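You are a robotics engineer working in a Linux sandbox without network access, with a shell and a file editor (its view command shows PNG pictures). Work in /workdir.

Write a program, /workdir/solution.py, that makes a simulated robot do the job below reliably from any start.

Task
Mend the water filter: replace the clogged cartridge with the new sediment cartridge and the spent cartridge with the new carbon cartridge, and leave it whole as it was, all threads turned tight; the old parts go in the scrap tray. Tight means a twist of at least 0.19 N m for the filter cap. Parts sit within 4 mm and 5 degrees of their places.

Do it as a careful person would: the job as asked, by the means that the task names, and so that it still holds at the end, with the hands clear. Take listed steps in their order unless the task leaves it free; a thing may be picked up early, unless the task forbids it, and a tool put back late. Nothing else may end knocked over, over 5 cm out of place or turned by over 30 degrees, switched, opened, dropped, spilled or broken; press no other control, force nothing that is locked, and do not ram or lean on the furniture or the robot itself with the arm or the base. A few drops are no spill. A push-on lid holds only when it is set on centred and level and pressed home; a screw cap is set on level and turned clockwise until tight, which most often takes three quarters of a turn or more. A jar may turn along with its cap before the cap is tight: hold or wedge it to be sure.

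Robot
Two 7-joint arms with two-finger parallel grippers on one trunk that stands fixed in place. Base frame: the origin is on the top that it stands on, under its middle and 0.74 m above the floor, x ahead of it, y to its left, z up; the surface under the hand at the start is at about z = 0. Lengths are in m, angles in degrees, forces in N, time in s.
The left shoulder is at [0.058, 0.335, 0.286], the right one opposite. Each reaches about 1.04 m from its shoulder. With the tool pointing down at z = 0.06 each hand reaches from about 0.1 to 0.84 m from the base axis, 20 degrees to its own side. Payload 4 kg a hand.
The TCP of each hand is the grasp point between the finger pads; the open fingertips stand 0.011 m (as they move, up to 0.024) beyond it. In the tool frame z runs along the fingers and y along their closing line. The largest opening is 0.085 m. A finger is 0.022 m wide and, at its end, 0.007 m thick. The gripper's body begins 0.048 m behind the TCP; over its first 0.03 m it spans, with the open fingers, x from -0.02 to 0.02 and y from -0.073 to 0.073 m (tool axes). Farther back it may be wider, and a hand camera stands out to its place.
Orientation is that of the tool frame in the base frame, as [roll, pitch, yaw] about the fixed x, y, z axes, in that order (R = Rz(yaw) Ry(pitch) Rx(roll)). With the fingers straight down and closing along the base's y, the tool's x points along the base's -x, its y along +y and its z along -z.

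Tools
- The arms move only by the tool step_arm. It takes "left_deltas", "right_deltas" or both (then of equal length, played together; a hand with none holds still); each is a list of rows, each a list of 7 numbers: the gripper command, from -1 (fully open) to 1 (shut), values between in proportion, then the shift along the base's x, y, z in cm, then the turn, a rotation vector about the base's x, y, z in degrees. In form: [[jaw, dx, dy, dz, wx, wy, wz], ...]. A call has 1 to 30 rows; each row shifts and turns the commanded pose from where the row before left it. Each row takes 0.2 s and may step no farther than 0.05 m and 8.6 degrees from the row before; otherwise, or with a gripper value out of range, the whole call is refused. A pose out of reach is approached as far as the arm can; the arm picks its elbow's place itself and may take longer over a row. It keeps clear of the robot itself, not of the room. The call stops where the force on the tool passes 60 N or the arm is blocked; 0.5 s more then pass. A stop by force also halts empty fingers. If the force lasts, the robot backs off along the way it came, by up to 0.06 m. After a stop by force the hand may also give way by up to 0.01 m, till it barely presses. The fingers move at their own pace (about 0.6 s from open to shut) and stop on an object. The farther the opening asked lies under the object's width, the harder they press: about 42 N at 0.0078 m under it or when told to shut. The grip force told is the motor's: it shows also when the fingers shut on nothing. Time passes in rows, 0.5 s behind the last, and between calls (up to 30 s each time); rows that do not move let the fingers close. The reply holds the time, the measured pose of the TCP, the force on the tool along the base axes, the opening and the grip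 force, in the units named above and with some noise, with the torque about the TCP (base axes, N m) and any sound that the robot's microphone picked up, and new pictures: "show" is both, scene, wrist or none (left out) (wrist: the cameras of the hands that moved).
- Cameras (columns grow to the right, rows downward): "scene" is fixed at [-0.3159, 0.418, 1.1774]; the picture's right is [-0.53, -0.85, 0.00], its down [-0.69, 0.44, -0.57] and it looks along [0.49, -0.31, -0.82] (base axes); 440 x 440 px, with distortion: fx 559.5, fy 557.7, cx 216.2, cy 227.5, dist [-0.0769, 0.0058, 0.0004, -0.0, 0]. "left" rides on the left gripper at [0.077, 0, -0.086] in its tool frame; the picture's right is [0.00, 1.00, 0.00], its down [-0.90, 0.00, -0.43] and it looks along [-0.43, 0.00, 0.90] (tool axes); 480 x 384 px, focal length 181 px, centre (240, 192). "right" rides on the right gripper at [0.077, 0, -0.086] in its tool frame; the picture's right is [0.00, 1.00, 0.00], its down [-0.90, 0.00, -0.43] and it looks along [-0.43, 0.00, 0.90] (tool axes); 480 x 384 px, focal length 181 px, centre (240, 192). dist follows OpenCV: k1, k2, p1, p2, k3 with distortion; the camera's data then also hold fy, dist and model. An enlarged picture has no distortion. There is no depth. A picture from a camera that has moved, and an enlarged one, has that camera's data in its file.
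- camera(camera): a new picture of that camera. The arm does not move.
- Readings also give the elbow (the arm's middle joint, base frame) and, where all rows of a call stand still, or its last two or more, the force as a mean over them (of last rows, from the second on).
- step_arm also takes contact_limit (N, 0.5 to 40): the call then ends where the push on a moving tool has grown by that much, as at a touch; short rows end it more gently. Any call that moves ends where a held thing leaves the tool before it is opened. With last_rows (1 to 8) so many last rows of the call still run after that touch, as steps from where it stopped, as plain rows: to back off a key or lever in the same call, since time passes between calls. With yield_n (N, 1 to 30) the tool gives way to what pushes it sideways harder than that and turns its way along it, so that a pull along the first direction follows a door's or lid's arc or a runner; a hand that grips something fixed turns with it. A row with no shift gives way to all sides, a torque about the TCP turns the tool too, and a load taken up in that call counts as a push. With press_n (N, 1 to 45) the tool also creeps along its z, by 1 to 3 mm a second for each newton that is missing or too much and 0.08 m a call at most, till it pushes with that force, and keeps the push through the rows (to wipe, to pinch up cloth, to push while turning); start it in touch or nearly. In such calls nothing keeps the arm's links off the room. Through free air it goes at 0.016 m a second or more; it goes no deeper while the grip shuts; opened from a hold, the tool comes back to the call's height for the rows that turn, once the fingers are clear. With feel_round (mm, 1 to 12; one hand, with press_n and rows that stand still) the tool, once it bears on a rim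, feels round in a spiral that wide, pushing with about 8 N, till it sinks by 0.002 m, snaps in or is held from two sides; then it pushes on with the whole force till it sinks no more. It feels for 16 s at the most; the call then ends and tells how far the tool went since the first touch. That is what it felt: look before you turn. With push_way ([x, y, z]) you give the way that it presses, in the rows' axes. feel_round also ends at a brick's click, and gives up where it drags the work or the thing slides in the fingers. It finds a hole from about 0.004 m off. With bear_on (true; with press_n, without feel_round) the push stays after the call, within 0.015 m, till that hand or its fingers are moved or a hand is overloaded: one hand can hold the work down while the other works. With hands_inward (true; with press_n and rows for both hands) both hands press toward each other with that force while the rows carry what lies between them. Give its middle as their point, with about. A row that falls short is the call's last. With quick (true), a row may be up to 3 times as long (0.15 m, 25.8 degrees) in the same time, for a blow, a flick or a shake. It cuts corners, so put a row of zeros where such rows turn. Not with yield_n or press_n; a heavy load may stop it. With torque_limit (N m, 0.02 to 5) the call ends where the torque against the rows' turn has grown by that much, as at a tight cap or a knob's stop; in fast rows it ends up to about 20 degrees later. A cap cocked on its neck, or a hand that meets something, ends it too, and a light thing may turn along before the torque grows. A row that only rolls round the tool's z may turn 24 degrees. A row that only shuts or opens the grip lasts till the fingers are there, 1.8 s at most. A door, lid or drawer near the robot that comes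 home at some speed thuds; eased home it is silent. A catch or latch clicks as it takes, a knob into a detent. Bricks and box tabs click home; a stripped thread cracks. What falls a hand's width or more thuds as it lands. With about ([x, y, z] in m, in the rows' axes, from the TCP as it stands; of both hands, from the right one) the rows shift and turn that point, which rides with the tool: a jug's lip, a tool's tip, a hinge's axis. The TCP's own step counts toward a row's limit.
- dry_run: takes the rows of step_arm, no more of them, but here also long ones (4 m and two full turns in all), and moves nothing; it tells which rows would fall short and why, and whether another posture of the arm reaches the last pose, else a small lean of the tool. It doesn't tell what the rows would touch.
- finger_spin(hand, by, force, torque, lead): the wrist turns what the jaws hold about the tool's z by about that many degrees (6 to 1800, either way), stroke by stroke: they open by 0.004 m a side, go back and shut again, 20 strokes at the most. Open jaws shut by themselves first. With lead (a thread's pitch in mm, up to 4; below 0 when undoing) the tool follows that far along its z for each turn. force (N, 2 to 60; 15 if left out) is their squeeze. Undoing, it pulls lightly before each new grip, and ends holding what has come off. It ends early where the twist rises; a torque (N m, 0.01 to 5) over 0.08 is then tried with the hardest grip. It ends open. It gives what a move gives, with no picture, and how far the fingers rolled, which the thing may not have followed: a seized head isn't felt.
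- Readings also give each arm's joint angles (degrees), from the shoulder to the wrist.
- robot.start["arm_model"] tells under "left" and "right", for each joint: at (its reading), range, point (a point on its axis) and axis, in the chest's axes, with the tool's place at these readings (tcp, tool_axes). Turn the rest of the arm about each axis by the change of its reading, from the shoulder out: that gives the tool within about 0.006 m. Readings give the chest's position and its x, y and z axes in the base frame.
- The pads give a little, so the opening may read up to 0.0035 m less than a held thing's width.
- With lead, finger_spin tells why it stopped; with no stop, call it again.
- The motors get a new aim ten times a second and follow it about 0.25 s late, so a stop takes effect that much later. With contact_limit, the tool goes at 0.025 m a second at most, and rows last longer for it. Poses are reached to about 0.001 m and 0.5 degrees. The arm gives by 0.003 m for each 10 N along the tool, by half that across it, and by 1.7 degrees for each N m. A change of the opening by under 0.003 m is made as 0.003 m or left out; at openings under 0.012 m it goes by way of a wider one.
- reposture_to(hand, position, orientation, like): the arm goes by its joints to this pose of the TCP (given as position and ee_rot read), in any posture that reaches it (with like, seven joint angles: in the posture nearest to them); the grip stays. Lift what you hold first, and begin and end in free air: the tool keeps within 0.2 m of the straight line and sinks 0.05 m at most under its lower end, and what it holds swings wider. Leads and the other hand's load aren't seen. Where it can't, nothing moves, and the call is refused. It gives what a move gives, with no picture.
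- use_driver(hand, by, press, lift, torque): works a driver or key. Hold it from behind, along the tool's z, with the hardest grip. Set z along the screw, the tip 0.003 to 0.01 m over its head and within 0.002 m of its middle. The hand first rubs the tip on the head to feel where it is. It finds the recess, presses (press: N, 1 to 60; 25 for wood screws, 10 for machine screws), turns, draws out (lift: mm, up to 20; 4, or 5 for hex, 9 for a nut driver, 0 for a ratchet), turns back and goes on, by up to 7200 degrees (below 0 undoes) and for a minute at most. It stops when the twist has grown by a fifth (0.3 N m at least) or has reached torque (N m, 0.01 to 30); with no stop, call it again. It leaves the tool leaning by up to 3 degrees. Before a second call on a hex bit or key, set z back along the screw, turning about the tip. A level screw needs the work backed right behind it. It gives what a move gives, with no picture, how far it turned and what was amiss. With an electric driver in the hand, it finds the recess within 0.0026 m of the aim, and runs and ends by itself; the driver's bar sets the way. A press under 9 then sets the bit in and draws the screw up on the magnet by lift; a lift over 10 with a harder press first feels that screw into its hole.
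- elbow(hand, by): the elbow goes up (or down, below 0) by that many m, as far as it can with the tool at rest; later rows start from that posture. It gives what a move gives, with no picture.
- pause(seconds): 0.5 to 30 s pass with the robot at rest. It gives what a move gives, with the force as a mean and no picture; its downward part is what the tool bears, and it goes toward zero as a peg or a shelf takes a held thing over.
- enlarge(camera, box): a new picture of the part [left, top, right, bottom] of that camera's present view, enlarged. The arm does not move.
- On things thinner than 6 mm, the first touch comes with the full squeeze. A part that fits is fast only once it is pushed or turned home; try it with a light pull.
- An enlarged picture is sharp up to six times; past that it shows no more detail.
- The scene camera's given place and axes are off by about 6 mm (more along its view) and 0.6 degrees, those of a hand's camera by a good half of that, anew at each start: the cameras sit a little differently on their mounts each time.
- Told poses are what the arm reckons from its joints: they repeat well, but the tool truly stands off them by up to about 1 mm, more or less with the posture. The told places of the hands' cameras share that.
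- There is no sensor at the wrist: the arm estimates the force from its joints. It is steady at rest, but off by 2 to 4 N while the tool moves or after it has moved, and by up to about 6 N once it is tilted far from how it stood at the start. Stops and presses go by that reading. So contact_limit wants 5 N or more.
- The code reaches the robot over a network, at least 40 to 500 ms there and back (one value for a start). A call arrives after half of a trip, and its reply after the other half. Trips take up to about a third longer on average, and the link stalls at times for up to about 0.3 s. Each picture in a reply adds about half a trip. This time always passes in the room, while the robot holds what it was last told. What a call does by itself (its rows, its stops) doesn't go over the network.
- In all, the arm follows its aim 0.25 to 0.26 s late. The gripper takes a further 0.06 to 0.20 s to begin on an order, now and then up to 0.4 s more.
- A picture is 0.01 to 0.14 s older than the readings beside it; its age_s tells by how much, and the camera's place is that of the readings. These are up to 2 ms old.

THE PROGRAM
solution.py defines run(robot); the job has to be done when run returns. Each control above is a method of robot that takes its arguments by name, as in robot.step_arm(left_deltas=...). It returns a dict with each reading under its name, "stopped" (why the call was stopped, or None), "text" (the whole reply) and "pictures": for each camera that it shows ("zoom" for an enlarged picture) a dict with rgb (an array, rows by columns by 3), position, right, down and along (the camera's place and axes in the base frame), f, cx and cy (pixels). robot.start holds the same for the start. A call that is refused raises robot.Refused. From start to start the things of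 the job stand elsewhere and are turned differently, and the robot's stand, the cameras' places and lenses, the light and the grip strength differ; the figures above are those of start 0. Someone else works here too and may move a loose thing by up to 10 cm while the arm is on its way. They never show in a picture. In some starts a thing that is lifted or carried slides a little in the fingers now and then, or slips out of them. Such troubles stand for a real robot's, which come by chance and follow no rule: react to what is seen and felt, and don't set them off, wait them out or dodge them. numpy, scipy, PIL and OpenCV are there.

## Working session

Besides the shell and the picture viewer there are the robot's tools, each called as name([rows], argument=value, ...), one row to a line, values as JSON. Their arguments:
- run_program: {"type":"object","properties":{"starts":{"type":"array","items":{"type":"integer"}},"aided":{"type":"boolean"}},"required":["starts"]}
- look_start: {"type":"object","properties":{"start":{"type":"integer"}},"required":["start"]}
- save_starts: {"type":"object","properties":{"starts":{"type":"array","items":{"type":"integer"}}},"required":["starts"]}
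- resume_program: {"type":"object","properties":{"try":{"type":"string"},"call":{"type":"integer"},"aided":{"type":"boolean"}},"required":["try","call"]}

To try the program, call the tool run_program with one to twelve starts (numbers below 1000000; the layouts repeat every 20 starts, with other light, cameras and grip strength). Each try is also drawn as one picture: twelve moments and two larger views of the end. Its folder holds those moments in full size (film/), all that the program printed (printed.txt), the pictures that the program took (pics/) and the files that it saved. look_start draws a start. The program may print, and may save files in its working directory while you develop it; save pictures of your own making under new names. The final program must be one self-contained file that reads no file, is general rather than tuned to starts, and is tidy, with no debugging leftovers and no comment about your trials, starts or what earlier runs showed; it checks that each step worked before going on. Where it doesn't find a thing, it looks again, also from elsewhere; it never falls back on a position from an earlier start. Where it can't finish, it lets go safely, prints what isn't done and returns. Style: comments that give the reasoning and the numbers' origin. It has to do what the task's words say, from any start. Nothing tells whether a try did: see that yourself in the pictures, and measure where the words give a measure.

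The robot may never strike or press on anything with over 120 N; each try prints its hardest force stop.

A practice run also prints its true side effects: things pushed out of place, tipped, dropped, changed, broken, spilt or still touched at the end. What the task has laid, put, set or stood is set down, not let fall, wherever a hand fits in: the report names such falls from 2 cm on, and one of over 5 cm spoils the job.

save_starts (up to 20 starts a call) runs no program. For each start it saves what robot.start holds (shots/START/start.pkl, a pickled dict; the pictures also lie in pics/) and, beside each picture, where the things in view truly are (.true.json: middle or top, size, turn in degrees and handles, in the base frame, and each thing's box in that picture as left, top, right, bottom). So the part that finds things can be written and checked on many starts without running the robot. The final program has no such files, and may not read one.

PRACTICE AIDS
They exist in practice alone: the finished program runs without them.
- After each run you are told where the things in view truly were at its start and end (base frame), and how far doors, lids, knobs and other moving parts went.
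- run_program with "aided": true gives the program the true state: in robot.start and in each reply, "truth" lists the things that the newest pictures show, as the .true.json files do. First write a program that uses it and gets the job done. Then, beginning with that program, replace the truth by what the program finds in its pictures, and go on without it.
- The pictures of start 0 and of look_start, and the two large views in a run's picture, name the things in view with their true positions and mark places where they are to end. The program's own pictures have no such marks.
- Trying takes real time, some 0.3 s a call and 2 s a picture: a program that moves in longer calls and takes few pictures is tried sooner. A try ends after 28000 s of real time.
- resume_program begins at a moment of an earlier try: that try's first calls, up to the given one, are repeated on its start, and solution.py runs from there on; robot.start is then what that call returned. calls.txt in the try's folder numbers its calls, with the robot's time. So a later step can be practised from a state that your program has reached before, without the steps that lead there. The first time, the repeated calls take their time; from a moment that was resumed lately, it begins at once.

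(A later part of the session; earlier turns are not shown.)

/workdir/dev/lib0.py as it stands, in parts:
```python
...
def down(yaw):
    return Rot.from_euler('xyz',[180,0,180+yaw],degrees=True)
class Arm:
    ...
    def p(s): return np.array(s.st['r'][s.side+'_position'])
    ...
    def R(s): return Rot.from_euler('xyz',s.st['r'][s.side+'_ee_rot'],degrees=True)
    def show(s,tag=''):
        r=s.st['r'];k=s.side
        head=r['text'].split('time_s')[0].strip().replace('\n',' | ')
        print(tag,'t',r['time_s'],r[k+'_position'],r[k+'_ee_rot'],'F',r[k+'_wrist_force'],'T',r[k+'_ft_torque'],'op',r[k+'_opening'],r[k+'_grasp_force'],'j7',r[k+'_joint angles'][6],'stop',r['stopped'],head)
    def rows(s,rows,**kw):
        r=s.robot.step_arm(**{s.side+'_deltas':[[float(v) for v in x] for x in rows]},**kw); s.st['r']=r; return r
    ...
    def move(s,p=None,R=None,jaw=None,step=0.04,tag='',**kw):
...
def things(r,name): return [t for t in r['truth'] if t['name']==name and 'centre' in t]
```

resume_program(try="005_start16", call=41, aided=true)

```text
start 16: the program ran to its end; ended at 108 s after 27 calls; force stops 0; side effects: filter cap b is still touched; picture: runs/006_start16/film.png
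truly, at the start (base frame, m): sediment cartridge middle [0.31, 0.449, 0.063], turned 129.0 degrees; carbon cartridge middle [0.273, 0.315, 0.063], turned -23.0 degrees; filter cap middle [0.305, 0.108, 0.146], turned -90.0 degrees; filter cap middle [0.305, -0.008, 0.146], turned -90.0 degrees; clogged cartridge middle [0.305, 0.108, 0.101], turned -90.0 degrees; spent cartridge middle [0.305, -0.008, 0.101], turned -90.0 degrees; scrap tray top [0.295, -0.24, 0.004], turned -90.0 degrees; water filter middle [0.333, 0.059, 0.068], turned -90.0 degrees; leaflet middle [0.563, 0.116, 0.133], turned -97.0 degrees; scrap tray middle [0.295, -0.24, 0.018], turned -90.0 degrees
truly, at the end (base frame, m): sediment cartridge middle [0.31, 0.449, 0.063], turned 129.0 degrees; carbon cartridge middle [0.273, 0.315, 0.063], turned -23.0 degrees; filter cap middle [0.305, 0.108, 0.146], turned -90.0 degrees; filter cap middle [0.305, -0.008, 0.153], turned -61.0 degrees; clogged cartridge middle [0.305, 0.108, 0.101], turned -90.0 degrees; spent cartridge middle [0.305, -0.008, 0.101], turned -90.0 degrees; scrap tray top [0.295, -0.24, 0.004], turned -90.0 degrees; water filter middle [0.333, 0.059, 0.068], turned -90.0 degrees; scrap tray middle [0.295, -0.24, 0.018], turned -90.0 degrees; leaflet middle [0.563, 0.116, 0.133], turned -97.0 degrees
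the amount asked; the commanded pose is now the measured one 
   cap 0 [0.305, -0.008, 0.153] -41.0 0 [0.333, 0.059, 0.068] -90.0
 ['stopped', 'text', 'time_s', 'right_position', 'right_ee_rot', 'right_wrist_force', 'right_ft_torque', 'right_opening', 'right_grasp_force', 'right_joint angles', 'right_elbow', "right joints allow a turn about the tool's z of", 'chest position', 'chest axes', 'stopped in row 23 (right hand)', 'truth', 'pictures']
more t 94.3 [0.3047, -0.0081, 0.1639] [-180.0, -0.2, -32.4] F [-0.6, 1.6, 0.4] T [-0.36, -0.04, 0.31] op 0.0568 29.9 j7 -87.1 stop None 
   cap 0 [0.305, -0.008, 0.153] -43.0 0 [0.333, 0.059, 0.068] -90.0
more t 95.7 [0.3047, -0.0081, 0.1638] [-180.0, -0.2, -34.4] F [-0.3, 1.7, 1.0] T [-0.32, -0.05, 0.3] op 0.0568 29.5 j7 -88.8 stop None 
   cap 1 [0.305, -0.008, 0.153] -45.0 0 [0.333, 0.059, 0.068] -90.0
more t 97.2 [0.3047, -0.0081, 0.1638] [-180.0, -0.2, -36.2] F [-1.0, 1.6, 1.3] T [-0.28, -0.18, 0.23] op 0.0568 29.8 j7 -90.4 stop None 
   cap 2 [0.305, -0.008, 0.153] -47.0 0 [0.333, 0.059, 0.068] -90.0
more t 98.7 [0.3047, -0.0081, 0.1638] [-180.0, -0.2, -38.3] F [-1.5, 1.7, 1.5] T [-0.27, -0.24, 0.18] op 0.0568 29.4 j7 -92.3 stop None 
   cap 3 [0.305, -0.008, 0.153] -49.0 0 [0.333, 0.059, 0.068] -90.0
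more t 100.2 [0.3047, -0.0081, 0.1638] [180.0, -0.2, -40.4] F [-1.3, 0.8, 1.4] T [-0.14, -0.23, 0.12] op 0.0568 29.4 j7 -94.1 stop None 
   cap 4 [0.305, -0.008, 0.153] -51.0 0 [0.333, 0.059, 0.068] -90.0
more t 101.7 [0.3047, -0.0081, 0.1638] [-180.0, -0.2, -42.5] F [-1.0, 0.4, 1.6] T [-0.19, -0.21, 0.1] op 0.0568 30.4 j7 -95.9 stop None 
   cap 5 [0.305, -0.008, 0.153] -53.0 0 [0.333, 0.059, 0.068] -90.0
more t 103.2 [0.3047, -0.0081, 0.1638] [-180.0, -0.2, -44.2] F [-1.4, 0.2, 1.6] T [-0.17, -0.19, 0.09] op 0.0568 29.3 j7 -97.4 stop None 
   cap 6 [0.305, -0.008, 0.153] -55.0 0 [0.333, 0.059, 0.068] -90.0
more t 104.8 [0.3047, -0.0081, 0.1637] [-180.0, -0.2, -46.4] F [-1.8, 0.4, 1.3] T [-0.29, -0.27, 0.08] op 0.0568 29.4 j7 -99.3 stop None 
   cap 7 [0.305, -0.008, 0.153] -57.0 0 [0.333, 0.059, 0.068] -90.0
more t 106.3 [0.3047, -0.0081, 0.1637] [-180.0, -0.2, -48.5] F [-1.3, 0.7, 1.4] T [-0.26, -0.2, 0.11] op 0.0568 30.1 j7 -101.2 stop None 
   cap 8 [0.305, -0.008, 0.153] -59.0 0 [0.333, 0.059, 0.068] -90.0
more t 107.8 [0.3047, -0.0081, 0.1637] [180.0, -0.2, -50.4] F [-1.4, 0.6, 1.4] T [-0.3, -0.18, 0.19] op 0.0568 29.2 j7 -102.8 stop None 
   cap 9 [0.305, -0.008, 0.153] -61.0 0 [0.333, 0.059, 0.068] -90.0
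```

```bash
cd /workdir; head -16 runs/006_start16/printed.txt | cut -c1-700
```

```text
right hand would fall short: row 2, 3 (row 2: joint 4, 6 at its end (1 is at the shoulder); short by 0.519 m and 0.0 degrees; no clear posture reaches the last pose from here) {'stopped': None, 'right hand would fall short': 'row 2, 3 (row 2: joint 4, 6 at its end (1 is at the shoulder); short by 0.519 m and 0.0 degrees; no clear posture reaches the last pose from here)', 'pictures': {}}
every row is in reach {'stopped': None, 'every row is in reach': '', 'pictures': {}}
above t 80.4 [0.305, -0.0087, 0.18] [-179.8, -0.2, -170.1] F [0.3, 0.9, -0.2] T [-0.24, 0.04, 0.15] op 0.0568 29.0 j7 102.1 stop None 
touch t 82.9 [0.3047, -0.0078, 0.1657] [180.0, -0.2, -170.1] F [-0.9, -0.3, 1.2] T [-0.01, -0.18, 0.07] op 0.0568 29.7 j7 100.3 stop stopped in row 10 (right hand): the force on the tool changed by as much as was asked; the commanded pose now lies on the row's line, as far along as the tool got 
   cap set [0.305, -0.008, 0.155] 179.0 0 [0.333, 0.059, 0.068] -90.0
turn 0 t 92.8 [0.3047, -0.0081, 0.1639] [180.0, -0.2, -30.7] F [-1.6, 1.5, 0.7] T [-0.37, -0.08, 0.29] op 0.0568 29.6 j7 -85.5 stop stopped in row 23 (right hand): the torque grew by the amount asked; the commanded pose is now the measured one 
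   cap 0 [0.305, -0.008, 0.153] -41.0 0 [0.333, 0.059, 0.068] -90.0
 ['stopped', 'text', 'time_s', 'right_position', 'right_ee_rot', 'right_wrist_force', 'right_ft_torque', 'right_opening', 'right_grasp_force', 'right_joint angles', 'right_elbow', "right joints allow a turn about the tool's z of", 'chest position', 'chest axes', 'stopped in row 23 (right hand)', 'truth', 'pictures']
more t 94.3 [0.3047, -0.0081, 0.1639] [-180.0, -0.2, -32.4] F [-0.6, 1.6, 0.4] T [-0.36, -0.04, 0.31] op 0.0568 29.9 j7 -87.1 stop None 
   cap 0 [0.305, -0.008, 0.153] -43.0 0 [0.333, 0.059, 0.068] -90.0
more t 95.7 [0.3047, -0.0081, 0.1638] [-180.0, -0.2, -34.4] F [-0.3, 1.7, 1.0] T [-0.32, -0.05, 0.3] op 0.0568 29.5 j7 -88.8 stop None 
   cap 1 [0.305, -0.008, 0.153] -45.0 0 [0.333, 0.059, 0.068] -90.0
more t 97.2 [0.3047, -0.0081, 0.1638] [-180.0, -0.2, -36.2] F [-1.0, 1.6, 1.3] T [-0.28, -0.18, 0.23] op 0.0568 29.8 j7 -90.4 stop None 
   cap 2 [0.305, -0.008, 0.153] -47.0 0 [0.333, 0.059, 0.068] -90.0
more t 98.7 [0.3047, -0.0081, 0.1638] [-180.0, -0.2, -38.3] F [-1.5, 1.7, 1.5] T [-0.27, -0.24, 0.18] op 0.0568 29.4 j7 -92.3 stop None 
   cap 3 [0.305, -0.008, 0.153] -49.0 0 [0.333, 0.059, 0.068] -90.0
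```

```bash
cd /workdir; cat > dev/e4.py <<'E'
def run(robot):
    st={'r':robot.start}
    L=Arm(robot,'left',st);R=Arm(robot,'right',st);R.jaw=1
    c=np.array([0.305,-0.008])
    def cap():
        r=robot.camera(camera='right')
        t=min(things(r,'filter cap'),key=lambda t:t['centre'][1]); f=things(r,'water filter')[0]; return (t['centre'][2],t['yaw'],f['centre'][:2],f['yaw'])
    R.move([c[0],c[1],0.18],down(10))
    R.move([c[0],c[1],0.155],step=0.002,contact_limit=6)
    for k in range(4):
        n=27 if k<3 else 14
        r=R.rows([[1,0,0,0,0,0,-10]]*n,press_n=5,torque_limit=0.6);R.show(f'turn {k}')
        print(cap())
        if r['stopped'] or k==3: break
        z=R.p[2]
        R.rows([[-0.8,0,0,0,0,0,0]])
        R.rows([[-0.8,0,0,0,0,0,270/12]]*12)
        R.move([c[0],c[1],z],down(10),jaw=-0.8)
        R.rows([[1,0,0,0,0,0,0]]);R.jaw=1
    for i in range(24):
        r=R.rows([[1,0,0,-0.3*6/360,0,0,-3]]*2+[[1,0,0,0,0,0,0]]*2);print(r['right_ee_rot'][2],r['right_ft_torque'][2],r['right_wrist_force'],cap(),r['text'].split('time_s')[0])
E
cat dev/lib0.py dev/e4.py > solution.py
```

```text
(no output)
```

resume_program(try="005_start16", call=41, aided=true)

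```text
start 16: the program ran to its end; ended at 173 s after 70 calls; force stops 0; side effects: filter cap b is still touched; picture: runs/007_start16/film.png
truly, at the start (base frame, m): sediment cartridge middle [0.31, 0.449, 0.063], turned 129.0 degrees; carbon cartridge middle [0.273, 0.315, 0.063], turned -23.0 degrees; filter cap middle [0.305, 0.108, 0.146], turned -90.0 degrees; filter cap middle [0.305, -0.008, 0.146], turned -90.0 degrees; clogged cartridge middle [0.305, 0.108, 0.101], turned -90.0 degrees; spent cartridge middle [0.305, -0.008, 0.101], turned -90.0 degrees; scrap tray top [0.295, -0.24, 0.004], turned -90.0 degrees; water filter middle [0.333, 0.059, 0.068], turned -90.0 degrees; leaflet middle [0.563, 0.116, 0.133], turned -97.0 degrees; scrap tray middle [0.295, -0.24, 0.018], turned -90.0 degrees
truly, at the end (base frame, m): sediment cartridge middle [0.31, 0.449, 0.063], turned 129.0 degrees; carbon cartridge middle [0.273, 0.315, 0.063], turned -23.0 degrees; filter cap middle [0.305, 0.108, 0.146], turned -90.0 degrees; filter cap middle [0.305, -0.008, 0.146], turned 179.0 degrees; clogged cartridge middle [0.305, 0.108, 0.101], turned -90.0 degrees; spent cartridge middle [0.305, -0.008, 0.101], turned -90.0 degrees; scrap tray top [0.295, -0.24, 0.004], turned -90.0 degrees; water filter middle [0.333, 0.059, 0.068], turned -90.0 degrees; scrap tray middle [0.295, -0.24, 0.018], turned -90.0 degrees; leaflet middle [0.563, 0.116, 0.133], turned -97.0 degrees
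9] [-179.9, 0.3, -169.9] F [-0.9, 0.5, -1.0] T [-0.14, -0.01, 0.15] op 0.0773 0.1 j7 82.5 stop None 
turn 1 t 106.7 [0.3049, -0.0085, 0.1614] [-179.8, 0.3, -80.0] F [-1.2, -2.1, 6.0] T [-0.27, -0.01, 0.06] op 0.0568 30.1 j7 -138.7 stop None 
(0.151, -1.0, [0.333, 0.059], -90.0)
 t 113.8 [0.304, -0.0081, 0.161] [-179.7, 0.3, -170.3] F [-1.3, 1.4, 0.1] T [-0.28, -0.1, 0.16] op 0.0773 0.1 j7 74.5 stop None 
turn 2 t 123.0 [0.305, -0.0089, 0.159] [-179.8, -0.2, -80.4] F [0.9, -1.0, 5.6] T [-0.32, 0.13, 0.17] op 0.0571 29.3 j7 -147.1 stop None 
(0.149, 89.0, [0.333, 0.059], -90.0)
 t 130.2 [0.3044, -0.0078, 0.1591] [-179.8, 0.1, -170.5] F [-0.5, 0.6, -0.9] T [-0.28, 0.03, 0.18] op 0.0773 0.1 j7 74.5 stop None 
turn 3 t 136.6 [0.3052, -0.0075, 0.1582] [-180.0, 0.0, 49.7] F [1.0, 1.1, 5.7] T [-0.06, -0.07, -0.08] op 0.0568 29.2 j7 -43.0 stop None 
(0.147, -51.0, [0.333, 0.059], -90.0)
43.7 -0.07 [1.0, 1.2, 5.7] (0.147, -57.0, [0.333, 0.059], -90.0) 
37.7 0.04 [0.7, 0.9, 6.1] (0.147, -63.0, [0.333, 0.059], -90.0) 
31.8 0.07 [1.2, -0.1, 6.1] (0.147, -69.0, [0.333, 0.059], -90.0) 
25.8 0.2 [-0.8, -0.3, 5.5] (0.147, -75.0, [0.333, 0.059], -90.0) 
19.9 0.2 [0.9, -0.1, 5.7] (0.147, -81.0, [0.333, 0.059], -90.0) 
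13.6 0.09 [-1.2, -0.3, 5.8] (0.147, -88.0, [0.333, 0.059], -90.0) 
7.7 0.16 [-1.0, -0.7, 5.9] (0.147, -94.0, [0.333, 0.059], -90.0) 
1.7 0.02 [-1.3, 0.5, 3.6] (0.147, -99.0, [0.333, 0.059], -90.0) 
-4.5 0.11 [-1.7, -0.5, 4.2] (0.147, -106.0, [0.333, 0.059], -90.0) 
-10.3 0.13 [-1.7, 0.5, 3.7] (0.147, -111.0, [0.333, 0.059], -90.0) 
-16.3 0.13 [-0.5, 1.1, 3.4] (0.147, -117.0, [0.333, 0.059], -90.0) 
-22.2 0.12 [-0.9, 1.4, 3.0] (0.147, -123.0, [0.333, 0.059], -90.0) 
-28.4 0.09 [-0.1, 0.5, 3.4] (0.147, -129.0, [0.333, 0.059], -90.0) 
-34.2 0.16 [-1.0, 0.3, 2.9] (0.147, -135.0, [0.333, 0.059], -90.0) 
-40.3 0.11 [-0.6, 0.3, 3.1] (0.147, -141.0, [0.333, 0.059], -90.0) 
-46.3 0.11 [-0.8, -0.1, 2.4] (0.147, -147.0, [0.333, 0.059], -90.0) 
-52.5 0.12 [-1.6, 0.5, 3.1] (0.147, -153.0, [0.333, 0.059], -90.0) 
-58.2 0.26 [-1.8, 1.2, 3.1] (0.147, -159.0, [0.333, 0.059], -90.0) 
-63.9 0.31 [-1.0, 0.3, 2.6] (0.146, -165.0, [0.333, 0.059], -90.0) 
-69.8 0.53 [-1.0, 0.1, 3.0] (0.146, -170.0, [0.333, 0.059], -90.0) 
-75.7 0.65 [-0.5, 0.3, 3.4] (0.146, -176.0, [0.333, 0.059], -90.0) 
-80.6 1.21 [0.3, 0.7, 1.2] (0.146, 179.0, [0.333, 0.059], -90.0) 
-86.5 1.2 [1.2, 4.3, 0.1] (0.146, 179.0, [0.333, 0.059], -90.0) 
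-93.2 0.68 [1.0, -1.1, 0.7] (0.146, 179.0, [0.333, 0.059], -90.0)
```

```bash
cd /workdir; cat > dev/p1.py <<'E'
import numpy as np
from scipy.spatial.transform import Rotation as Rot
np.set_printoptions(precision=4,suppress=True,linewidth=160)
EZ=np.array([0,0,1.])
R0=np.diag([-1.,1,-1])
def rv(v): return Rot.from_rotvec(v).as_matrix()
def pose(yaw,lean=0): return rv(EZ*np.radians(yaw))@rv([0,np.radians(lean),0])@R0
def split(R):
    z=R[:,2]; ax=np.cross(-EZ,z); s=np.linalg.norm(ax)
    sw=ax/s*np.arctan2(s,-z[2]) if s>1e-9 else np.zeros(3)
    F=rv(-sw)@R@R0
    yaw=np.arctan2(F[1,0],F[0,0])
    return yaw,rv(-EZ*yaw)@sw
def join(yaw,sw): return rv(EZ*yaw)@rv(sw)@R0
def wrap(a): return (a+180)%360-180
KNOWN=('stopped','text','time_s','truth','pictures','chest')
class Arm:
    def __init__(s,robot,side,st):
        s.robot=robot;s.side=side;s.st=st;s.jaw=-1;s.sg=1 if side=='left' else -1
        s.S=np.array([0.058,0.335*s.sg,0.286]); s.sync()
    def sync(s): s.cp=s.p; s.cR=s.R
    def g(s,k): return s.st['r'][s.side+'_'+k]
    @property
    def p(s): return np.array(s.g('position'))
    @property
    def R(s): return Rot.from_euler('xyz',s.g('ee_rot'),degrees=True).as_matrix()
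    def show(s,tag=''):
        r=s.st['r'];k=s.side
        ex={a:b for a,b in r.items() if not a.startswith(KNOWN+('left','right'))}
        print(k[0],tag,'t',r['time_s'],r[k+'_position'],r[k+'_ee_rot'],'F',r[k+'_wrist_force'],'Tz',r[k+'_ft_torque'][2],'op',r[k+'_opening'],r[k+'_grasp_force'],'j',np.round(r[k+'_joint angles']).astype(int).tolist(),(r['stopped'] or '')[:90],ex or '')
    def posture(s,p,R):
        W=p-0.3095*R[:,2]; d=np.linalg.norm(W-s.S); u=(W-s.S)/d
        a,b=0.4208,0.3146
        l=(a*a-b*b+d*d)/(2*d); h=np.sqrt(max(a*a-l*l,0)); up=EZ-u*u[2]; up/=np.linalg.norm(up)
        f=(W-(s.S+u*l+up*h))/b
        return d,np.degrees(np.arccos(np.clip(f@R[:,2],-1,1))),np.degrees(np.arctan2(f@R[:,1],f@R[:,0])),np.hypot(*(W-s.S)[:2])
    def ok(s,p,R):
        d,j6,rho,h=s.posture(p,R)
        return 0.265<d<0.70 and 15<j6<110 and abs(rho)<135 and h>0.14
    def rows(s,rows,**kw):
        r=s.robot.step_arm(**{s.side+'_deltas':[[float(v) for v in x] for x in rows]},**kw); s.st['r']=r
        if r['stopped'] or 'press_n' in kw: s.sync()
        else:
            for x in rows: s.cp=s.cp+np.array(x[1:4])/100; s.cR=rv(np.radians(x[4:7]))@s.cR
        if r['stopped'] and 'as much as was asked' not in r['stopped'] and 'torque grew' not in r['stopped']: s.show('STOP'); print(r['stopped'])
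        elif any(not a.startswith(KNOWN+('left','right')) for a in r): s.show('EXTRA')
        return r
    def call(s,name,**kw):
        r=getattr(s.robot,name)(hand=s.side,**kw); s.st['r']=r; s.sync(); return r
    def move(s,p=None,R=None,jaw=None,step=0.03,tag=None,settle=1,turn=None,**kw):
        if jaw is not None: s.jaw=jaw
        p=s.cp if p is None else np.array(p,float); R=s.cR if R is None else R
        y0,s0=split(s.cR); y1,s1=split(R)
        dy=wrap(np.degrees(y1-y0))
        if turn is None:
            def rhos(dy):
                t=np.linspace(0,1,25)
                r=np.unwrap([s.posture(s.cp+(p-s.cp)*a,join(y0+np.radians(dy)*a,s0+(s1-s0)*a))[2] for a in t],period=360)
                j=s.g('joint angles')[6]*-s.sg
                return abs(r[-1]+360*round((j-r[0])/360))
            dy=min((dy,dy-360,dy+360),key=rhos) if abs(dy)>3 or np.linalg.norm(p-s.cp)>0.1 else dy
        n=int(max(1,np.ceil(np.linalg.norm(p-s.cp)/step),np.ceil((abs(dy)+np.degrees(np.linalg.norm(s1-s0)))/8)))
        Rs=[join(y0+np.radians(dy)*a,s0+(s1-s0)*a) for a in np.linspace(0,1,n+1)]
        rows=[[s.jaw,*((p-s.cp)*100/n),*Rot.from_matrix(B@A.T).as_rotvec(degrees=True)] for A,B in zip(Rs,Rs[1:])]+[[s.jaw,0,0,0,0,0,0]]*settle
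        while rows:
            r=s.rows(rows[:30],**kw); rows=rows[30:]
            if r['stopped']: break
        if tag: s.show(tag); 
        if not r['stopped'] and np.linalg.norm(s.p-p)>0.003: s.show('SHORT %s'%p)
        return r
    def grip(s,jaw):
        s.jaw=jaw; return s.rows([[jaw,0,0,0,0,0,0]])
    def az(s,p): return np.degrees(np.arctan2(p[1]-s.S[1],p[0]-s.S[0]))
def things(r,name): return [t for t in r['truth'] if t['name']==name and 'centre' in t]
def run(robot):
    st={'r':robot.start}
    L=Arm(robot,'left',st);R=Arm(robot,'right',st)
    def see(arm,name,near=None,tag=''):
        r=robot.camera(camera=arm.side); ts=things(r,name)
        if not ts: ts=things(robot.camera(camera='scene'),name)
        if not ts: print('not seen',name); return None
        t=ts[0] if near is None else min(ts,key=lambda t:np.linalg.norm(np.array(t['centre'][:2])-near[:2]))
        print('   see',tag,name,t['centre'],t['yaw'],t['tilt'],'rel',np.array(t['centre'])-arm.p)
        return np.array(t['centre'])
    H=sorted([np.array(t['centre']) for t in things(robot.start,'filter cap')],key=lambda c:-c[1])
    def park(a):
        a.move([a.cp[0],a.cp[1],0.36],jaw=-1); p=np.array([0.36,0.5*a.sg,0.38]); a.move(p,pose(a.az(p)+90*a.sg),step=0.045)
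    def lift(a,z,tag):
        r=a.move([a.cp[0],a.cp[1],z],step=0.015,tag=tag); return r
    park(L); park(R)
    others=[np.array(things(robot.start,n)[0]['centre']) for n in('sediment cartridge','carbon cartridge') if things(robot.start,n)]
    spots=[]
    mid=(H[0]+H[1])/2
    for a,h in((L,H[0]),(R,H[1])):
        az=a.az(h)
        a.move([h[0],h[1],0.26],pose(az+60),tag='above',step=0.04)
        h[:]=see(a,'filter cap',h)
        z=0.152
        for k in range(7):
            a.move([h[0],h[1],z],pose(az+60),jaw=-0.8)
            a.grip(1)
            a.rows([[1,0,0,0.3*20/360,0,0,20]]*12+[[1,0,0,0,0,0,0]]*1);z+=0.002
            if k>=4: break
            a.grip(-0.8)
            a.rows([[-0.8,0,0,0,0,0,-20]]*12)
        a.show('undone')
        a.move(a.cp+[0,0,0.05],step=0.005,contact_limit=8,tag='off')
        lift(a,0.24,'lift')
        see(a,'filter cap',a.p)
        best=None
        for x in np.arange(0.1,0.45,0.02):
            for y in np.arange(-0.6,0.6,0.02):
                p=np.array([x,y,0.03]); 
                if np.hypot(x,y)<0.17 or x>mid[0]+0.04: continue
                if abs(x-mid[0])<0.14 and abs(y-mid[1])<0.22: continue
                if abs(x-mid[0]+0.01)<0.16 and abs(y-mid[1]+0.29)<0.17: continue
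                if any(np.hypot(*(p-o)[:2])<0.13 for o in others+spots): continue
                Rr=pose(a.az(p)+180)
                if not a.ok(p,Rr): continue
                c=np.hypot(*(p-h)[:2])
                if best is None or c<best[0]: best=(c,p,Rr)
        _,p,Rr=best; spots.append(p)
        a.move([p[0],p[1],0.24],Rr,tag='carry')
        see(a,'filter cap',a.p)
        a.move([p[0],p[1],0.045],Rr)
        a.move([p[0],p[1],0.02],step=0.002,contact_limit=6,tag='capdown')
        a.grip(-1); a.move([p[0],p[1],0.12]); see(a,'filter cap',a.p)
        park(a)
    tray=np.array(things(robot.start,'scrap tray')[0]['centre'])
    for h,name,dy in((H[0],'clogged cartridge',-0.045),(H[1],'spent cartridge',0.045)):
        a=R
        a.move([h[0],h[1],0.26],pose(-90+180),step=0.04)
        h[:]=see(a,name)
        a.move([h[0],h[1],0.161],jaw=-0.5); a.grip(1); a.show('held')
        a.move(a.cp+[0,0,0.01],step=0.002,contact_limit=15,tag='pull')
        lift(a,0.32,'out'); see(a,name)
        t=see(a,'scrap tray'); tray=tray if t is None else t
        p=tray+[0.05,dy,0]; a.move([p[0],p[1],0.32],pose(180),tag='carry'); see(a,name)
        a.move([p[0],p[1],0.145]); a.move([p[0],p[1],0.10],step=0.002,contact_limit=6,tag='down')
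        a.grip(-0.6); a.move([p[0],p[1],0.26]); see(a,name)
    park(R)
    for h,name in((H[0],'sediment cartridge'),(H[1],'carbon cartridge')):
        c=see(L,name)
        def plan(c):
            for lean in(0,15,25,35):
                for a in(L,R):
                    for d in(180,150,210,120,240,90,270):
                        Rr=pose(a.az(c)+d,-lean); p=np.array([c[0],c[1],0.122-lean*0.0001])
                        if a.ok(p,Rr) and a.ok(p+[0,0,0.2],Rr): return a,p,Rr,lean
        a,p,Rr,lean=plan(c); print('plan',a.side,p,lean)
        a.move([p[0],p[1],0.3],Rr,step=0.04);a.move([p[0],p[1],0.2],Rr)
        c2=see(a,name)
        if np.linalg.norm(c2-c)>0.004:
            print('MOVED',c2-c); a.move(a.cp+[0,0,0.1]); a2,p,Rr,lean=plan(c2)
            if a2 is not a: park(a); a=a2
            a.move([p[0],p[1],0.3],Rr,step=0.04);a.move([p[0],p[1],0.2],Rr)
        a.move(p,jaw=-1); see(a,name); a.grip(1); a.show('held')
        lift(a,0.32,'lift'); see(a,name)
        a.move([h[0],h[1],0.32],pose(a.az(h)+180,-lean),tag='carry'); c=see(a,name)
        if c is None or abs(c[2]-0.26)>0.03: print('LOST'); return
        off=c-a.p; 
        a.move([h[0]-off[0],h[1]-off[1],0.275]); see(a,name)
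        a.move(a.cp*[1,1,0]+[0,0,0.15],step=0.004,contact_limit=8,tag='in'); see(a,name)
        a.grip(-0.5); a.move(a.cp+[0,0,0.08]); see(a,name)
        park(a)
    for a,h,p in((L,H[0],spots[0]),(R,H[1],spots[1])):
        a.move([p[0],p[1],0.3],pose(a.az(p)+180),step=0.04); a.move([p[0],p[1],0.12])
        c=see(a,'filter cap',p)
        a.move([c[0],c[1],0.029]); a.grip(1); a.show('held')
        lift(a,0.24,'lift'); az=a.az(h)
        a.move([h[0],h[1],0.24],pose(az+300),tag='carry'); c=see(a,'filter cap',a.p)
        if c is None or abs(c[2]-0.234)>0.03: print('LOST'); return
        a.move([h[0],h[1],0.205]); a.move([h[0],h[1],0.15],step=0.003,contact_limit=6,tag='set')
        for k in range(6):
            if k<4: r=a.rows([[1,0,0,0,0,0,-10]]*24,press_n=5,torque_limit=0.6)
            else:
                for i in range(2):
                    r=a.rows([[1,0,0,-0.3*4/360,0,0,-4]]*30,torque_limit=0.55)
                    if r['stopped']: break
            a.show(f'turn {k}')
            if r['stopped']: break
            z=a.p[2]; a.grip(-0.8); a.rows([[-0.8,0,0,0,0,0,20]]*12); a.move([h[0],h[1],z],pose(az+300)); a.grip(1)
        a.grip(-1); a.move(a.cp+[0,0,0.08]); see(a,'filter cap',h); park(a)
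E
cp dev/p1.py solution.py
```

```text
(no output)
```

run_program(starts=[0], aided=true)

```text
start 0: the program ran to its end; ended at 490 s after 226 calls; force stops 0; side effects: none; picture: runs/008_start0/film.png
truly, at the start (base frame, m): sediment cartridge middle [0.251, 0.265, 0.063], turned 91.0 degrees; carbon cartridge middle [0.332, 0.221, 0.063], turned 120.0 degrees; filter cap middle [0.255, 0.058, 0.146], turned -90.0 degrees; filter cap middle [0.255, -0.058, 0.146], turned -90.0 degrees; clogged cartridge middle [0.255, 0.058, 0.101], turned -90.0 degrees; spent cartridge middle [0.255, -0.058, 0.101], turned -90.0 degrees; scrap tray top [0.245, -0.29, 0.004], turned -90.0 degrees; leaflet middle [0.545, 0.035, 0.133], turned -85.0 degrees; water filter middle [0.283, 0.009, 0.068], turned -90.0 degrees; scrap tray middle [0.245, -0.29, 0.018], turned -90.0 degrees
truly, at the end (base frame, m): sediment cartridge middle [0.256, 0.053, 0.101], turned 47.0 degrees; carbon cartridge middle [0.244, -0.062, 0.101], turned 74.0 degrees; filter cap middle [0.255, 0.052, 0.146], turned 26.0 degrees; filter cap middle [0.245, -0.063, 0.146], turned 29.0 degrees; clogged cartridge middle [0.295, -0.334, 0.067], turned 0.0 degrees; spent cartridge middle [0.293, -0.245, 0.067], turned 0.0 degrees; scrap tray top [0.245, -0.29, 0.004], turned -90.0 degrees; scrap tray middle [0.245, -0.29, 0.018], turned -90.0 degrees
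488] [-179.9, 0.3, -58.6] F [2.8, 1.1, 0.3] Tz -0.02 op 0.0575 41.8 j [98, 25, 59, 121, -28, 49, 37] stopped in row 3 (left hand): the torque grew by the amount asked; the commanded pose is n 
   see  filter cap [0.262, 0.06, 0.146] 27.0 0 rel [ 0.0023  0.0006 -0.0828]
   see  filter cap [0.1, 0.138, 0.023] -60.0 0 rel [-0.0001 -0.0011 -0.0974]
r held t 399.6 [0.0998, 0.1374, 0.0299] [-179.7, 0.4, 85.0] F [0.8, -2.2, 0.9] Tz -0.02 op 0.0571 41.7 j [-77, -47, -147, 100, -36, 44, 33]  
r lift t 403.4 [0.1007, 0.1378, 0.2419] [-179.7, 0.3, 85.0] F [2.4, -3.1, -2.3] Tz -0.17 op 0.0571 41.8 j [-71, -30, -137, 85, -21, 73, 22]  
r carry t 406.6 [0.2553, -0.0581, 0.2417] [-179.7, 0.2, 174.4] F [-0.1, -2.3, -0.3] Tz -0.09 op 0.0571 41.0 j [-98, -10, -144, 110, -6, 62, 132]  
   see  filter cap [0.254, -0.058, 0.235] 30.0 0 rel [-0.0013  0.0001 -0.0067]
r set t 412.0 [0.2556, -0.0568, 0.1628] [-179.7, 0.3, 174.3] F [1.4, 0.7, 0.5] Tz 0.03 op 0.0571 40.9 j [-102, -18, -146, 118, -13, 48, 138] stopped in row 17 (right hand): the force on the tool changed by as much as was asked; the 
r turn 0 t 418.9 [0.2535, -0.056, 0.1609] [-179.7, 0.7, -65.4] F [-0.6, 4.7, 1.7] Tz -0.02 op 0.0571 41.2 j [-73, -46, -89, 118, -50, 71, -61]  
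r turn 1 t 434.6 [0.2528, -0.0549, 0.1587] [179.9, 0.0, -65.2] F [-6.6, 10.7, 5.2] Tz 0.05 op 0.0581 42.0 j [-73, -46, -90, 118, -49, 71, -62]  
r SHORT [ 0.255  -0.058   0.1587] t 441.5 [0.2584, -0.0629, 0.1579] [179.8, -0.3, 174.2] F [2.1, -2.0, -0.4] Tz 0.02 op 0.0768 0.0 j [-108, -17, -152, 119, -12, 46, 138]  
r turn 2 t 450.1 [0.2566, -0.0586, 0.158] [179.7, -0.4, -65.5] F [-0.7, 5.6, 2.1] Tz 0.05 op 0.0575 41.5 j [-74, -46, -90, 118, -49, 72, -61]  
r SHORT [ 0.255 -0.058  0.158] t 456.7 [0.2567, -0.0627, 0.1576] [-179.7, -0.1, 174.2] F [1.2, -2.5, -0.8] Tz -0.12 op 0.0765 0.0 j [-106, -18, -150, 119, -12, 46, 138]  
r turn 3 t 465.8 [0.2593, -0.0654, 0.1557] [-179.7, -0.4, -65.9] F [4.5, -8.7, 5.1] Tz -0.01 op 0.0571 42.0 j [-74, -46, -89, 119, -50, 70, -60]  
r SHORT [ 0.255  -0.058   0.1557] t 472.5 [0.2522, -0.0555, 0.1544] [179.9, 0.2, 174.9] F [2.2, -0.5, -1.7] Tz -0.23 op 0.0772 0.0 j [-106, -18, -152, 119, -12, 45, 137]  
r turn 4 t 482.7 [0.2487, -0.0581, 0.1547] [-179.9, 0.8, 52.7] F [0.6, -2.4, 2.5] Tz -0.26 op 0.0581 41.5 j [-84, -26, -120, 119, -28, 52, 32] stopped in row 3 (right hand): the torque grew by the amount asked; the commanded pose is  
   see  filter cap [0.245, -0.063, 0.146] 29.0 0 rel [-0.0041 -0.0053 -0.0884]
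```

```bash
cd /workdir; cat $(ls -d runs/* | tail -1)/printed.txt | cut -c1-230
```

```text
l above t 13.9 [0.2549, 0.056, 0.2594] [-179.9, 0.2, -174.6] F [-0.5, -0.6, 1.1] Tz 0.01 op 0.0853 0.2 j [1, 17, -67, 107, 17, 67, 101]  
   see  filter cap [0.255, 0.058, 0.146] -90.0 0 rel [ 0.0001  0.002  -0.1134]
l undone t 67.5 [0.2543, 0.0565, 0.1638] [-179.9, 0.2, 65.5] F [-3.9, 2.1, -0.6] Tz 0.16 op 0.0571 41.3 j [112, 43, 92, 121, -47, 69, -64]  
l off t 70.5 [0.2555, 0.0566, 0.2132] [-180.0, 0.0, 65.4] F [-2.0, 1.4, -2.3] Tz 0.07 op 0.0571 42.3 j [116, 39, 98, 116, -41, 75, -69]  
l lift t 71.7 [0.2555, 0.0565, 0.2416] [-180.0, 0.0, 65.4] F [-1.7, 0.0, -0.5] Tz 0.13 op 0.0571 41.6 j [118, 38, 101, 112, -38, 79, -71]  
   see  filter cap [0.257, 0.058, 0.234] 30.0 0 rel [ 0.0015  0.0015 -0.0076]
l carry t 76.1 [0.2809, 0.5583, 0.2408] [-179.9, -0.2, 45.1] F [-0.9, -1.1, 0.2] Tz 0.1 op 0.0571 41.4 j [103, -6, 150, 114, 3, 60, 1]  
   see  filter cap [0.282, 0.559, 0.234] 9.0 0 rel [ 0.0011  0.0007 -0.0068]
l capdown t 81.3 [0.2812, 0.5582, 0.0303] [-180.0, 0.0, 45.2] F [-0.9, -0.2, 1.7] Tz -0.08 op 0.0571 41.4 j [117, -34, 163, 131, 31, 19, -26] stopped in row 10 (left hand): the force on the tool changed by as much as was asked; th
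   see  filter cap [0.282, 0.559, 0.023] 9.0 0 rel [ 0.002  -0.001  -0.0969]
r above t 94.1 [0.2552, -0.0589, 0.2599] [179.8, 0.0, -65.4] F [2.0, 0.0, 1.9] Tz 0.05 op 0.0853 0.0 j [-67, -40, -78, 107, -40, 85, -68]  
   see  filter cap [0.255, -0.058, 0.146] -90.0 0 rel [-0.0002  0.0009 -0.1139]
r undone t 152.0 [0.255, -0.0587, 0.1643] [180.0, 0.4, 174.9] F [4.6, 0.1, 0.5] Tz -0.18 op 0.0571 41.6 j [-106, -17, -151, 119, -11, 47, 136]  
r off t 155.1 [0.2547, -0.0591, 0.2141] [-179.7, 0.2, 174.8] F [0.9, -1.2, 0.7] Tz -0.2 op 0.0571 41.4 j [-102, -12, -148, 113, -7, 57, 133]  
r lift t 156.3 [0.2546, -0.0592, 0.2418] [-179.7, 0.2, 174.8] F [-0.2, 0.7, 1.2] Tz -0.11 op 0.0571 41.2 j [-101, -10, -147, 110, -6, 62, 131]  
   see  filter cap [0.255, -0.059, 0.234] 30.0 0 rel [ 0.0004  0.0002 -0.0078]
r carry t 159.9 [0.0994, 0.1388, 0.2416] [-179.8, 0.1, 85.1] F [3.8, -1.4, 1.1] Tz -0.16 op 0.0571 41.6 j [-74, -29, -142, 86, -19, 72, 19]  
   see  filter cap [0.099, 0.138, 0.233] -60.0 0 rel [-0.0004 -0.0008 -0.0086]
r capdown t 165.3 [0.1001, 0.1388, 0.031] [-179.8, 0.1, 85.1] F [1.2, -2.3, 2.6] Tz -0.12 op 0.0571 41.5 j [-79, -46, -151, 100, -32, 42, 30] stopped in row 11 (right hand): the force on the tool changed by as much as was asked; t
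   see  filter cap [0.1, 0.138, 0.023] -60.0 0 rel [ 0.     -0.0025 -0.0976]
   see  clogged cartridge [0.255, 0.058, 0.101] -90.0 0 rel [ 0.0002 -0.001  -0.1585]
r held t 182.7 [0.2545, 0.0586, 0.1606] [179.8, 0.1, -89.7] F [1.8, -0.6, 3.0] Tz -0.12 op 0.0391 41.8 j [-90, -32, -135, 101, -27, 58, -125]  
r pull t 184.7 [0.2547, 0.0587, 0.1708] [179.8, 0.1, -89.7] F [3.3, -2.4, 1.0] Tz -0.24 op 0.0391 41.1 j [-89, -32, -134, 100, -26, 60, -126]  
r out t 187.6 [0.2546, 0.0583, 0.32] [179.8, 0.1, -89.8] F [2.0, -1.3, -0.1] Tz -0.04 op 0.0391 42.0 j [-87, -23, -130, 82, -18, 83, -133]  
   see  clogged cartridge [0.255, 0.058, 0.26] -90.0 0 rel [ 0.0004 -0.0003 -0.06  ]
not seen scrap tray
r carry t 191.7 [0.2944, -0.3352, 0.3193] [179.9, 0.2, 0.1] F [1.0, -1.9, 0.5] Tz -0.06 op 0.0391 41.9 j [-89, 29, -120, 112, 25, 84, -37]  
   see  clogged cartridge [0.295, -0.334, 0.26] 0.0 1 rel [ 0.0006  0.0012 -0.0593]
r down t 196.8 [0.2954, -0.3342, 0.1266] [179.9, 0.2, 0.0] F [1.6, -1.9, 3.1] Tz -0.08 op 0.0391 41.6 j [-59, 29, -77, 137, 42, 45, -48] stopped in row 12 (right hand): the force on the tool changed by as much as was asked; the 
   see  clogged cartridge [0.295, -0.334, 0.067] 0.0 0 rel [ 0.0006  0.0022 -0.1925]
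   see  spent cartridge [0.255, -0.058, 0.101] -90.0 0 rel [ 0.0004  0.0002 -0.1584]
r held t 206.8 [0.255, -0.0592, 0.1603] [-179.8, -0.3, -89.8] F [-0.9, -1.7, 2.9] Tz -0.12 op 0.0391 41.8 j [-91, -21, -131, 118, -21, 49, -118]  
r pull t 208.8 [0.2551, -0.0581, 0.171] [-179.8, -0.3, -89.7] F [-0.4, -2.7, -0.3] Tz -0.13 op 0.0391 41.5 j [-91, -20, -132, 117, -18, 51, -120]  
r out t 211.6 [0.2548, -0.0588, 0.32] [-179.8, -0.3, -89.8] F [0.7, -1.0, -1.8] Tz -0.12 op 0.0391 42.1 j [-80, -8, -124, 99, -6, 77, -133]  
   see  spent cartridge [0.255, -0.058, 0.26] -90.0 0 rel [ 0.0002  0.0008 -0.06  ]
   see  scrap tray [0.245, -0.29, 0.018] -90.0 0 rel [-0.0098 -0.2312 -0.302 ]
r carry t 215.2 [0.2947, -0.2455, 0.3194] [179.8, -0.2, 0.2] F [0.9, 0.0, 1.0] Tz -0.07 op 0.0391 41.4 j [-80, 18, -117, 110, 16, 79, -41]  
   see  spent cartridge [0.293, -0.246, 0.26] 0.0 0 rel [-0.0017 -0.0005 -0.0594]
r down t 220.3 [0.295, -0.2452, 0.1266] [180.0, -0.3, 0.2] F [0.5, -2.6, 2.4] Tz 0.01 op 0.0391 41.4 j [-30, 22, -62, 135, 32, 38, -55] stopped in row 11 (right hand): the force on the tool changed by as much as was asked; the 
   see  spent cartridge [0.293, -0.245, 0.067] 0.0 0 rel [-0.0012  0.0008 -0.1931]
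   see  sediment cartridge [0.251, 0.265, 0.063] 91.0 0 rel [-0.1086 -0.2343 -0.3166]
plan left [0.251  0.265  0.1205] 15
   see  sediment cartridge [0.251, 0.265, 0.063] 91.0 0 rel [ 0.001   0.0004 -0.1367]
   see  sediment cartridge [0.251, 0.265, 0.063] 91.0 0 rel [ 0.      0.0003 -0.0569]
l held t 235.4 [0.2509, 0.2646, 0.1201] [179.9, 14.8, -19.9] F [-1.1, 1.7, 0.5] Tz 0.17 op 0.0391 41.9 j [76, 41, 86, 134, -37, 64, 57]  
l lift t 239.0 [0.2508, 0.2644, 0.3192] [179.9, 14.9, -19.9] F [-1.0, 1.2, -2.0] Tz -0.04 op 0.0391 41.3 j [100, 30, 118, 111, -16, 96, 45]  
   see  sediment cartridge [0.251, 0.265, 0.262] 91.0 0 rel [ 0.0002  0.0006 -0.0572]
l carry t 241.3 [0.255, 0.0564, 0.3189] [-179.9, 14.9, -54.4] F [-1.6, 1.2, 0.4] Tz -0.01 op 0.0391 42.0 j [106, 40, 96, 90, -30, 104, 44]  
   see  sediment cartridge [0.256, 0.057, 0.261] 56.0 0 rel [ 0.001   0.0006 -0.0579]
   see  sediment cartridge [0.255, 0.057, 0.216] 56.0 0 rel [ 0.0013  0.0003 -0.0577]
l in t 249.9 [0.2537, 0.057, 0.1597] [-179.9, 14.9, -54.3] F [-1.2, -0.6, 1.9] Tz -0.06 op 0.0391 41.8 j [103, 52, 86, 108, -42, 85, 52] stopped in row 30 (left hand): the force on the tool changed by as much as was asked; the  
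   see  sediment cartridge [0.254, 0.057, 0.102] 56.0 0 rel [ 0.0003  0.     -0.0577]
   see  sediment cartridge [0.255, 0.057, 0.101] 56.0 0 rel [ 0.0011  0.0001 -0.1388]
   see  carbon cartridge [0.332, 0.221, 0.063] 120.0 0 rel [-0.0284 -0.2791 -0.3172]
plan left [0.332 0.221 0.122] 0
   see  carbon cartridge [0.332, 0.221, 0.063] 120.0 0 rel [-0.0005 -0.0002 -0.1366]
   see  carbon cartridge [0.332, 0.221, 0.063] 120.0 0 rel [-0.0007  0.0002 -0.0592]
l held t 265.4 [0.3326, 0.2207, 0.1223] [179.8, 0.0, -22.6] F [-2.5, -1.5, 1.7] Tz 0.0 op 0.0388 42.0 j [70, 25, 64, 131, -34, 43, 41]  
l lift t 269.0 [0.3325, 0.2206, 0.3198] [179.8, 0.1, -22.6] F [-2.4, -0.7, -3.7] Tz -0.08 op 0.0388 41.9 j [120, 12, 114, 107, -11, 78, 20]  
   see  carbon cartridge [0.332, 0.221, 0.26] 120.0 0 rel [-0.0005  0.0004 -0.0598]
l carry t 272.0 [0.2553, -0.0585, 0.3192] [179.8, 0.0, -63.5] F [-1.8, -0.5, -1.1] Tz -0.03 op 0.0388 41.9 j [107, 28, 70, 85, -26, 86, 26]  
   see  carbon cartridge [0.256, -0.058, 0.26] 79.0 0 rel [ 0.0007  0.0005 -0.0592]
   see  carbon cartridge [0.255, -0.058, 0.214] 79.0 0 rel [-0.0001  0.0007 -0.0598]
l in t 281.3 [0.2551, -0.0593, 0.1599] [179.9, 0.0, -63.4] F [-3.0, -0.1, 0.7] Tz 0.06 op 0.0388 42.1 j [103, 38, 62, 103, -38, 63, 36] stopped in row 2 (left hand): the force on the tool changed by as much as was asked; the c 
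   see  carbon cartridge [0.256, -0.059, 0.101] 79.0 0 rel [ 0.0009  0.0003 -0.0589]
   see  carbon cartridge [0.255, -0.058, 0.101] 79.0 0 rel [ 0.0001  0.0008 -0.1393]
   see  filter cap [0.282, 0.559, 0.023] 9.0 0 rel [ 0.0015 -0.0013 -0.0968]
l held t 298.8 [0.2823, 0.559, 0.0288] [-179.8, -0.1, 45.1] F [-2.2, -0.3, -0.2] Tz -0.02 op 0.0571 41.2 j [96, -44, 131, 132, 66, 35, -63]  
l lift t 302.7 [0.2825, 0.5588, 0.2404] [-179.8, 0.0, 45.1] F [-1.3, 0.4, -1.5] Tz -0.07 op 0.0571 41.2 j [66, -26, 91, 115, 28, 67, -32]  
l carry t 306.9 [0.2548, 0.0573, 0.2401] [-179.9, 0.2, 65.1] F [-2.3, 1.0, -0.7] Tz 0.0 op 0.0571 41.6 j [69, 8, 17, 111, -3, 61, -116]  
   see  filter cap [0.255, 0.057, 0.235] 30.0 0 rel [ 0.0002 -0.0003 -0.0051]
l set t 312.3 [0.2548, 0.0578, 0.161] [180.0, 0.1, 65.1] F [-2.2, 1.7, 2.6] Tz 0.04 op 0.0571 41.5 j [67, 15, 16, 120, -6, 46, -113] stopped in row 17 (left hand): the force on the tool changed by as much as was asked; the  
l turn 0 t 319.1 [0.2548, 0.0578, 0.1589] [179.9, 0.0, -174.8] F [-4.7, 2.0, 5.7] Tz 0.12 op 0.0571 41.7 j [23, 20, -40, 118, 18, 47, 102]  
l turn 1 t 333.9 [0.2541, 0.0578, 0.1562] [-179.6, -0.1, -174.5] F [-3.8, -0.2, 3.2] Tz -0.04 op 0.0575 41.6 j [71, 16, 21, 121, -8, 44, 130]  
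l turn 2 t 349.1 [0.2537, 0.0578, 0.1532] [180.0, 0.0, -174.8] F [-7.2, 0.1, 3.1] Tz 0.08 op 0.0581 41.7 j [71, 16, 20, 121, -8, 44, 129]  
l SHORT [0.255  0.058  0.1532] t 355.7 [0.2582, 0.0585, 0.1519] [179.9, 0.0, 65.8] F [-3.0, 0.2, 2.3] Tz 0.06 op 0.0768 0.0 j [110, 45, 92, 122, -50, 69, -61]  
l turn 3 t 364.2 [0.253, 0.0592, 0.1506] [179.9, -0.1, -174.7] F [-11.6, 2.9, 5.1] Tz 0.03 op 0.0571 41.3 j [69, 16, 19, 121, -8, 44, 129]  
l SHORT [0.255  0.058  0.1506] t 371.2 [0.2595, 0.0572, 0.1492] [179.8, 0.3, 65.6] F [-1.3, 0.5, 2.0] Tz 0.01 op 0.0772 0.1 j [110, 46, 92, 122, -51, 70, -60]  
l turn 4 t 382.0 [0.2609, 0.0598, 0.1488] [-179.9, 0.3, -58.6] F [2.8, 1.1, 0.3] Tz -0.02 op 0.0575 41.8 j [98, 25, 59, 121, -28, 49, 37] stopped in row 3 (left hand): the torque grew by the amount asked; the commanded pose is n 
   see  filter cap [0.262, 0.06, 0.146] 27.0 0 rel [ 0.0023  0.0006 -0.0828]
   see  filter cap [0.1, 0.138, 0.023] -60.0 0 rel [-0.0001 -0.0011 -0.0974]
r held t 399.6 [0.0998, 0.1374, 0.0299] [-179.7, 0.4, 85.0] F [0.8, -2.2, 0.9] Tz -0.02 op 0.0571 41.7 j [-77, -47, -147, 100, -36, 44, 33]  
r lift t 403.4 [0.1007, 0.1378, 0.2419] [-179.7, 0.3, 85.0] F [2.4, -3.1, -2.3] Tz -0.17 op 0.0571 41.8 j [-71, -30, -137, 85, -21, 73, 22]  
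r carry t 406.6 [0.2553, -0.0581, 0.2417] [-179.7, 0.2, 174.4] F [-0.1, -2.3, -0.3] Tz -0.09 op 0.0571 41.0 j [-98, -10, -144, 110, -6, 62, 132]  
   see  filter cap [0.254, -0.058, 0.235] 30.0 0 rel [-0.0013  0.0001 -0.0067]
r set t 412.0 [0.2556, -0.0568, 0.1628] [-179.7, 0.3, 174.3] F [1.4, 0.7, 0.5] Tz 0.03 op 0.0571 40.9 j [-102, -18, -146, 118, -13, 48, 138] stopped in row 17 (right hand): the force on the tool changed by as much as was asked; th
r turn 0 t 418.9 [0.2535, -0.056, 0.1609] [-179.7, 0.7, -65.4] F [-0.6, 4.7, 1.7] Tz -0.02 op 0.0571 41.2 j [-73, -46, -89, 118, -50, 71, -61]  
r turn 1 t 434.6 [0.2528, -0.0549, 0.1587] [179.9, 0.0, -65.2] F [-6.6, 10.7, 5.2] Tz 0.05 op 0.0581 42.0 j [-73, -46, -90, 118, -49, 71, -62]  
r SHORT [ 0.255  -0.058   0.1587] t 441.5 [0.2584, -0.0629, 0.1579] [179.8, -0.3, 174.2] F [2.1, -2.0, -0.4] Tz 0.02 op 0.0768 0.0 j [-108, -17, -152, 119, -12, 46, 138]  
r turn 2 t 450.1 [0.2566, -0.0586, 0.158] [179.7, -0.4, -65.5] F [-0.7, 5.6, 2.1] Tz 0.05 op 0.0575 41.5 j [-74, -46, -90, 118, -49, 72, -61]  
r SHORT [ 0.255 -0.058  0.158] t 456.7 [0.2567, -0.0627, 0.1576] [-179.7, -0.1, 174.2] F [1.2, -2.5, -0.8] Tz -0.12 op 0.0765 0.0 j [-106, -18, -150, 119, -12, 46, 138]  
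r turn 3 t 465.8 [0.2593, -0.0654, 0.1557] [-179.7, -0.4, -65.9] F [4.5, -8.7, 5.1] Tz -0.01 op 0.0571 42.0 j [-74, -46, -89, 119, -50, 70, -60]  
r SHORT [ 0.255  -0.058   0.1557] t 472.5 [0.2522, -0.0555, 0.1544] [179.9, 0.2, 174.9] F [2.2, -0.5, -1.7] Tz -0.23 op 0.0772 0.0 j [-106, -18, -152, 119, -12, 45, 137]  
r turn 4 t 482.7 [0.2487, -0.0581, 0.1547] [-179.9, 0.8, 52.7] F [0.6, -2.4, 2.5] Tz -0.26 op 0.0581 41.5 j [-84, -26, -120, 119, -28, 52, 32] stopped in row 3 (right hand): the torque grew by the amount asked; the commanded pose 
   see  filter cap [0.245, -0.063, 0.146] 29.0 0 rel [-0.0041 -0.0053 -0.0884]
```

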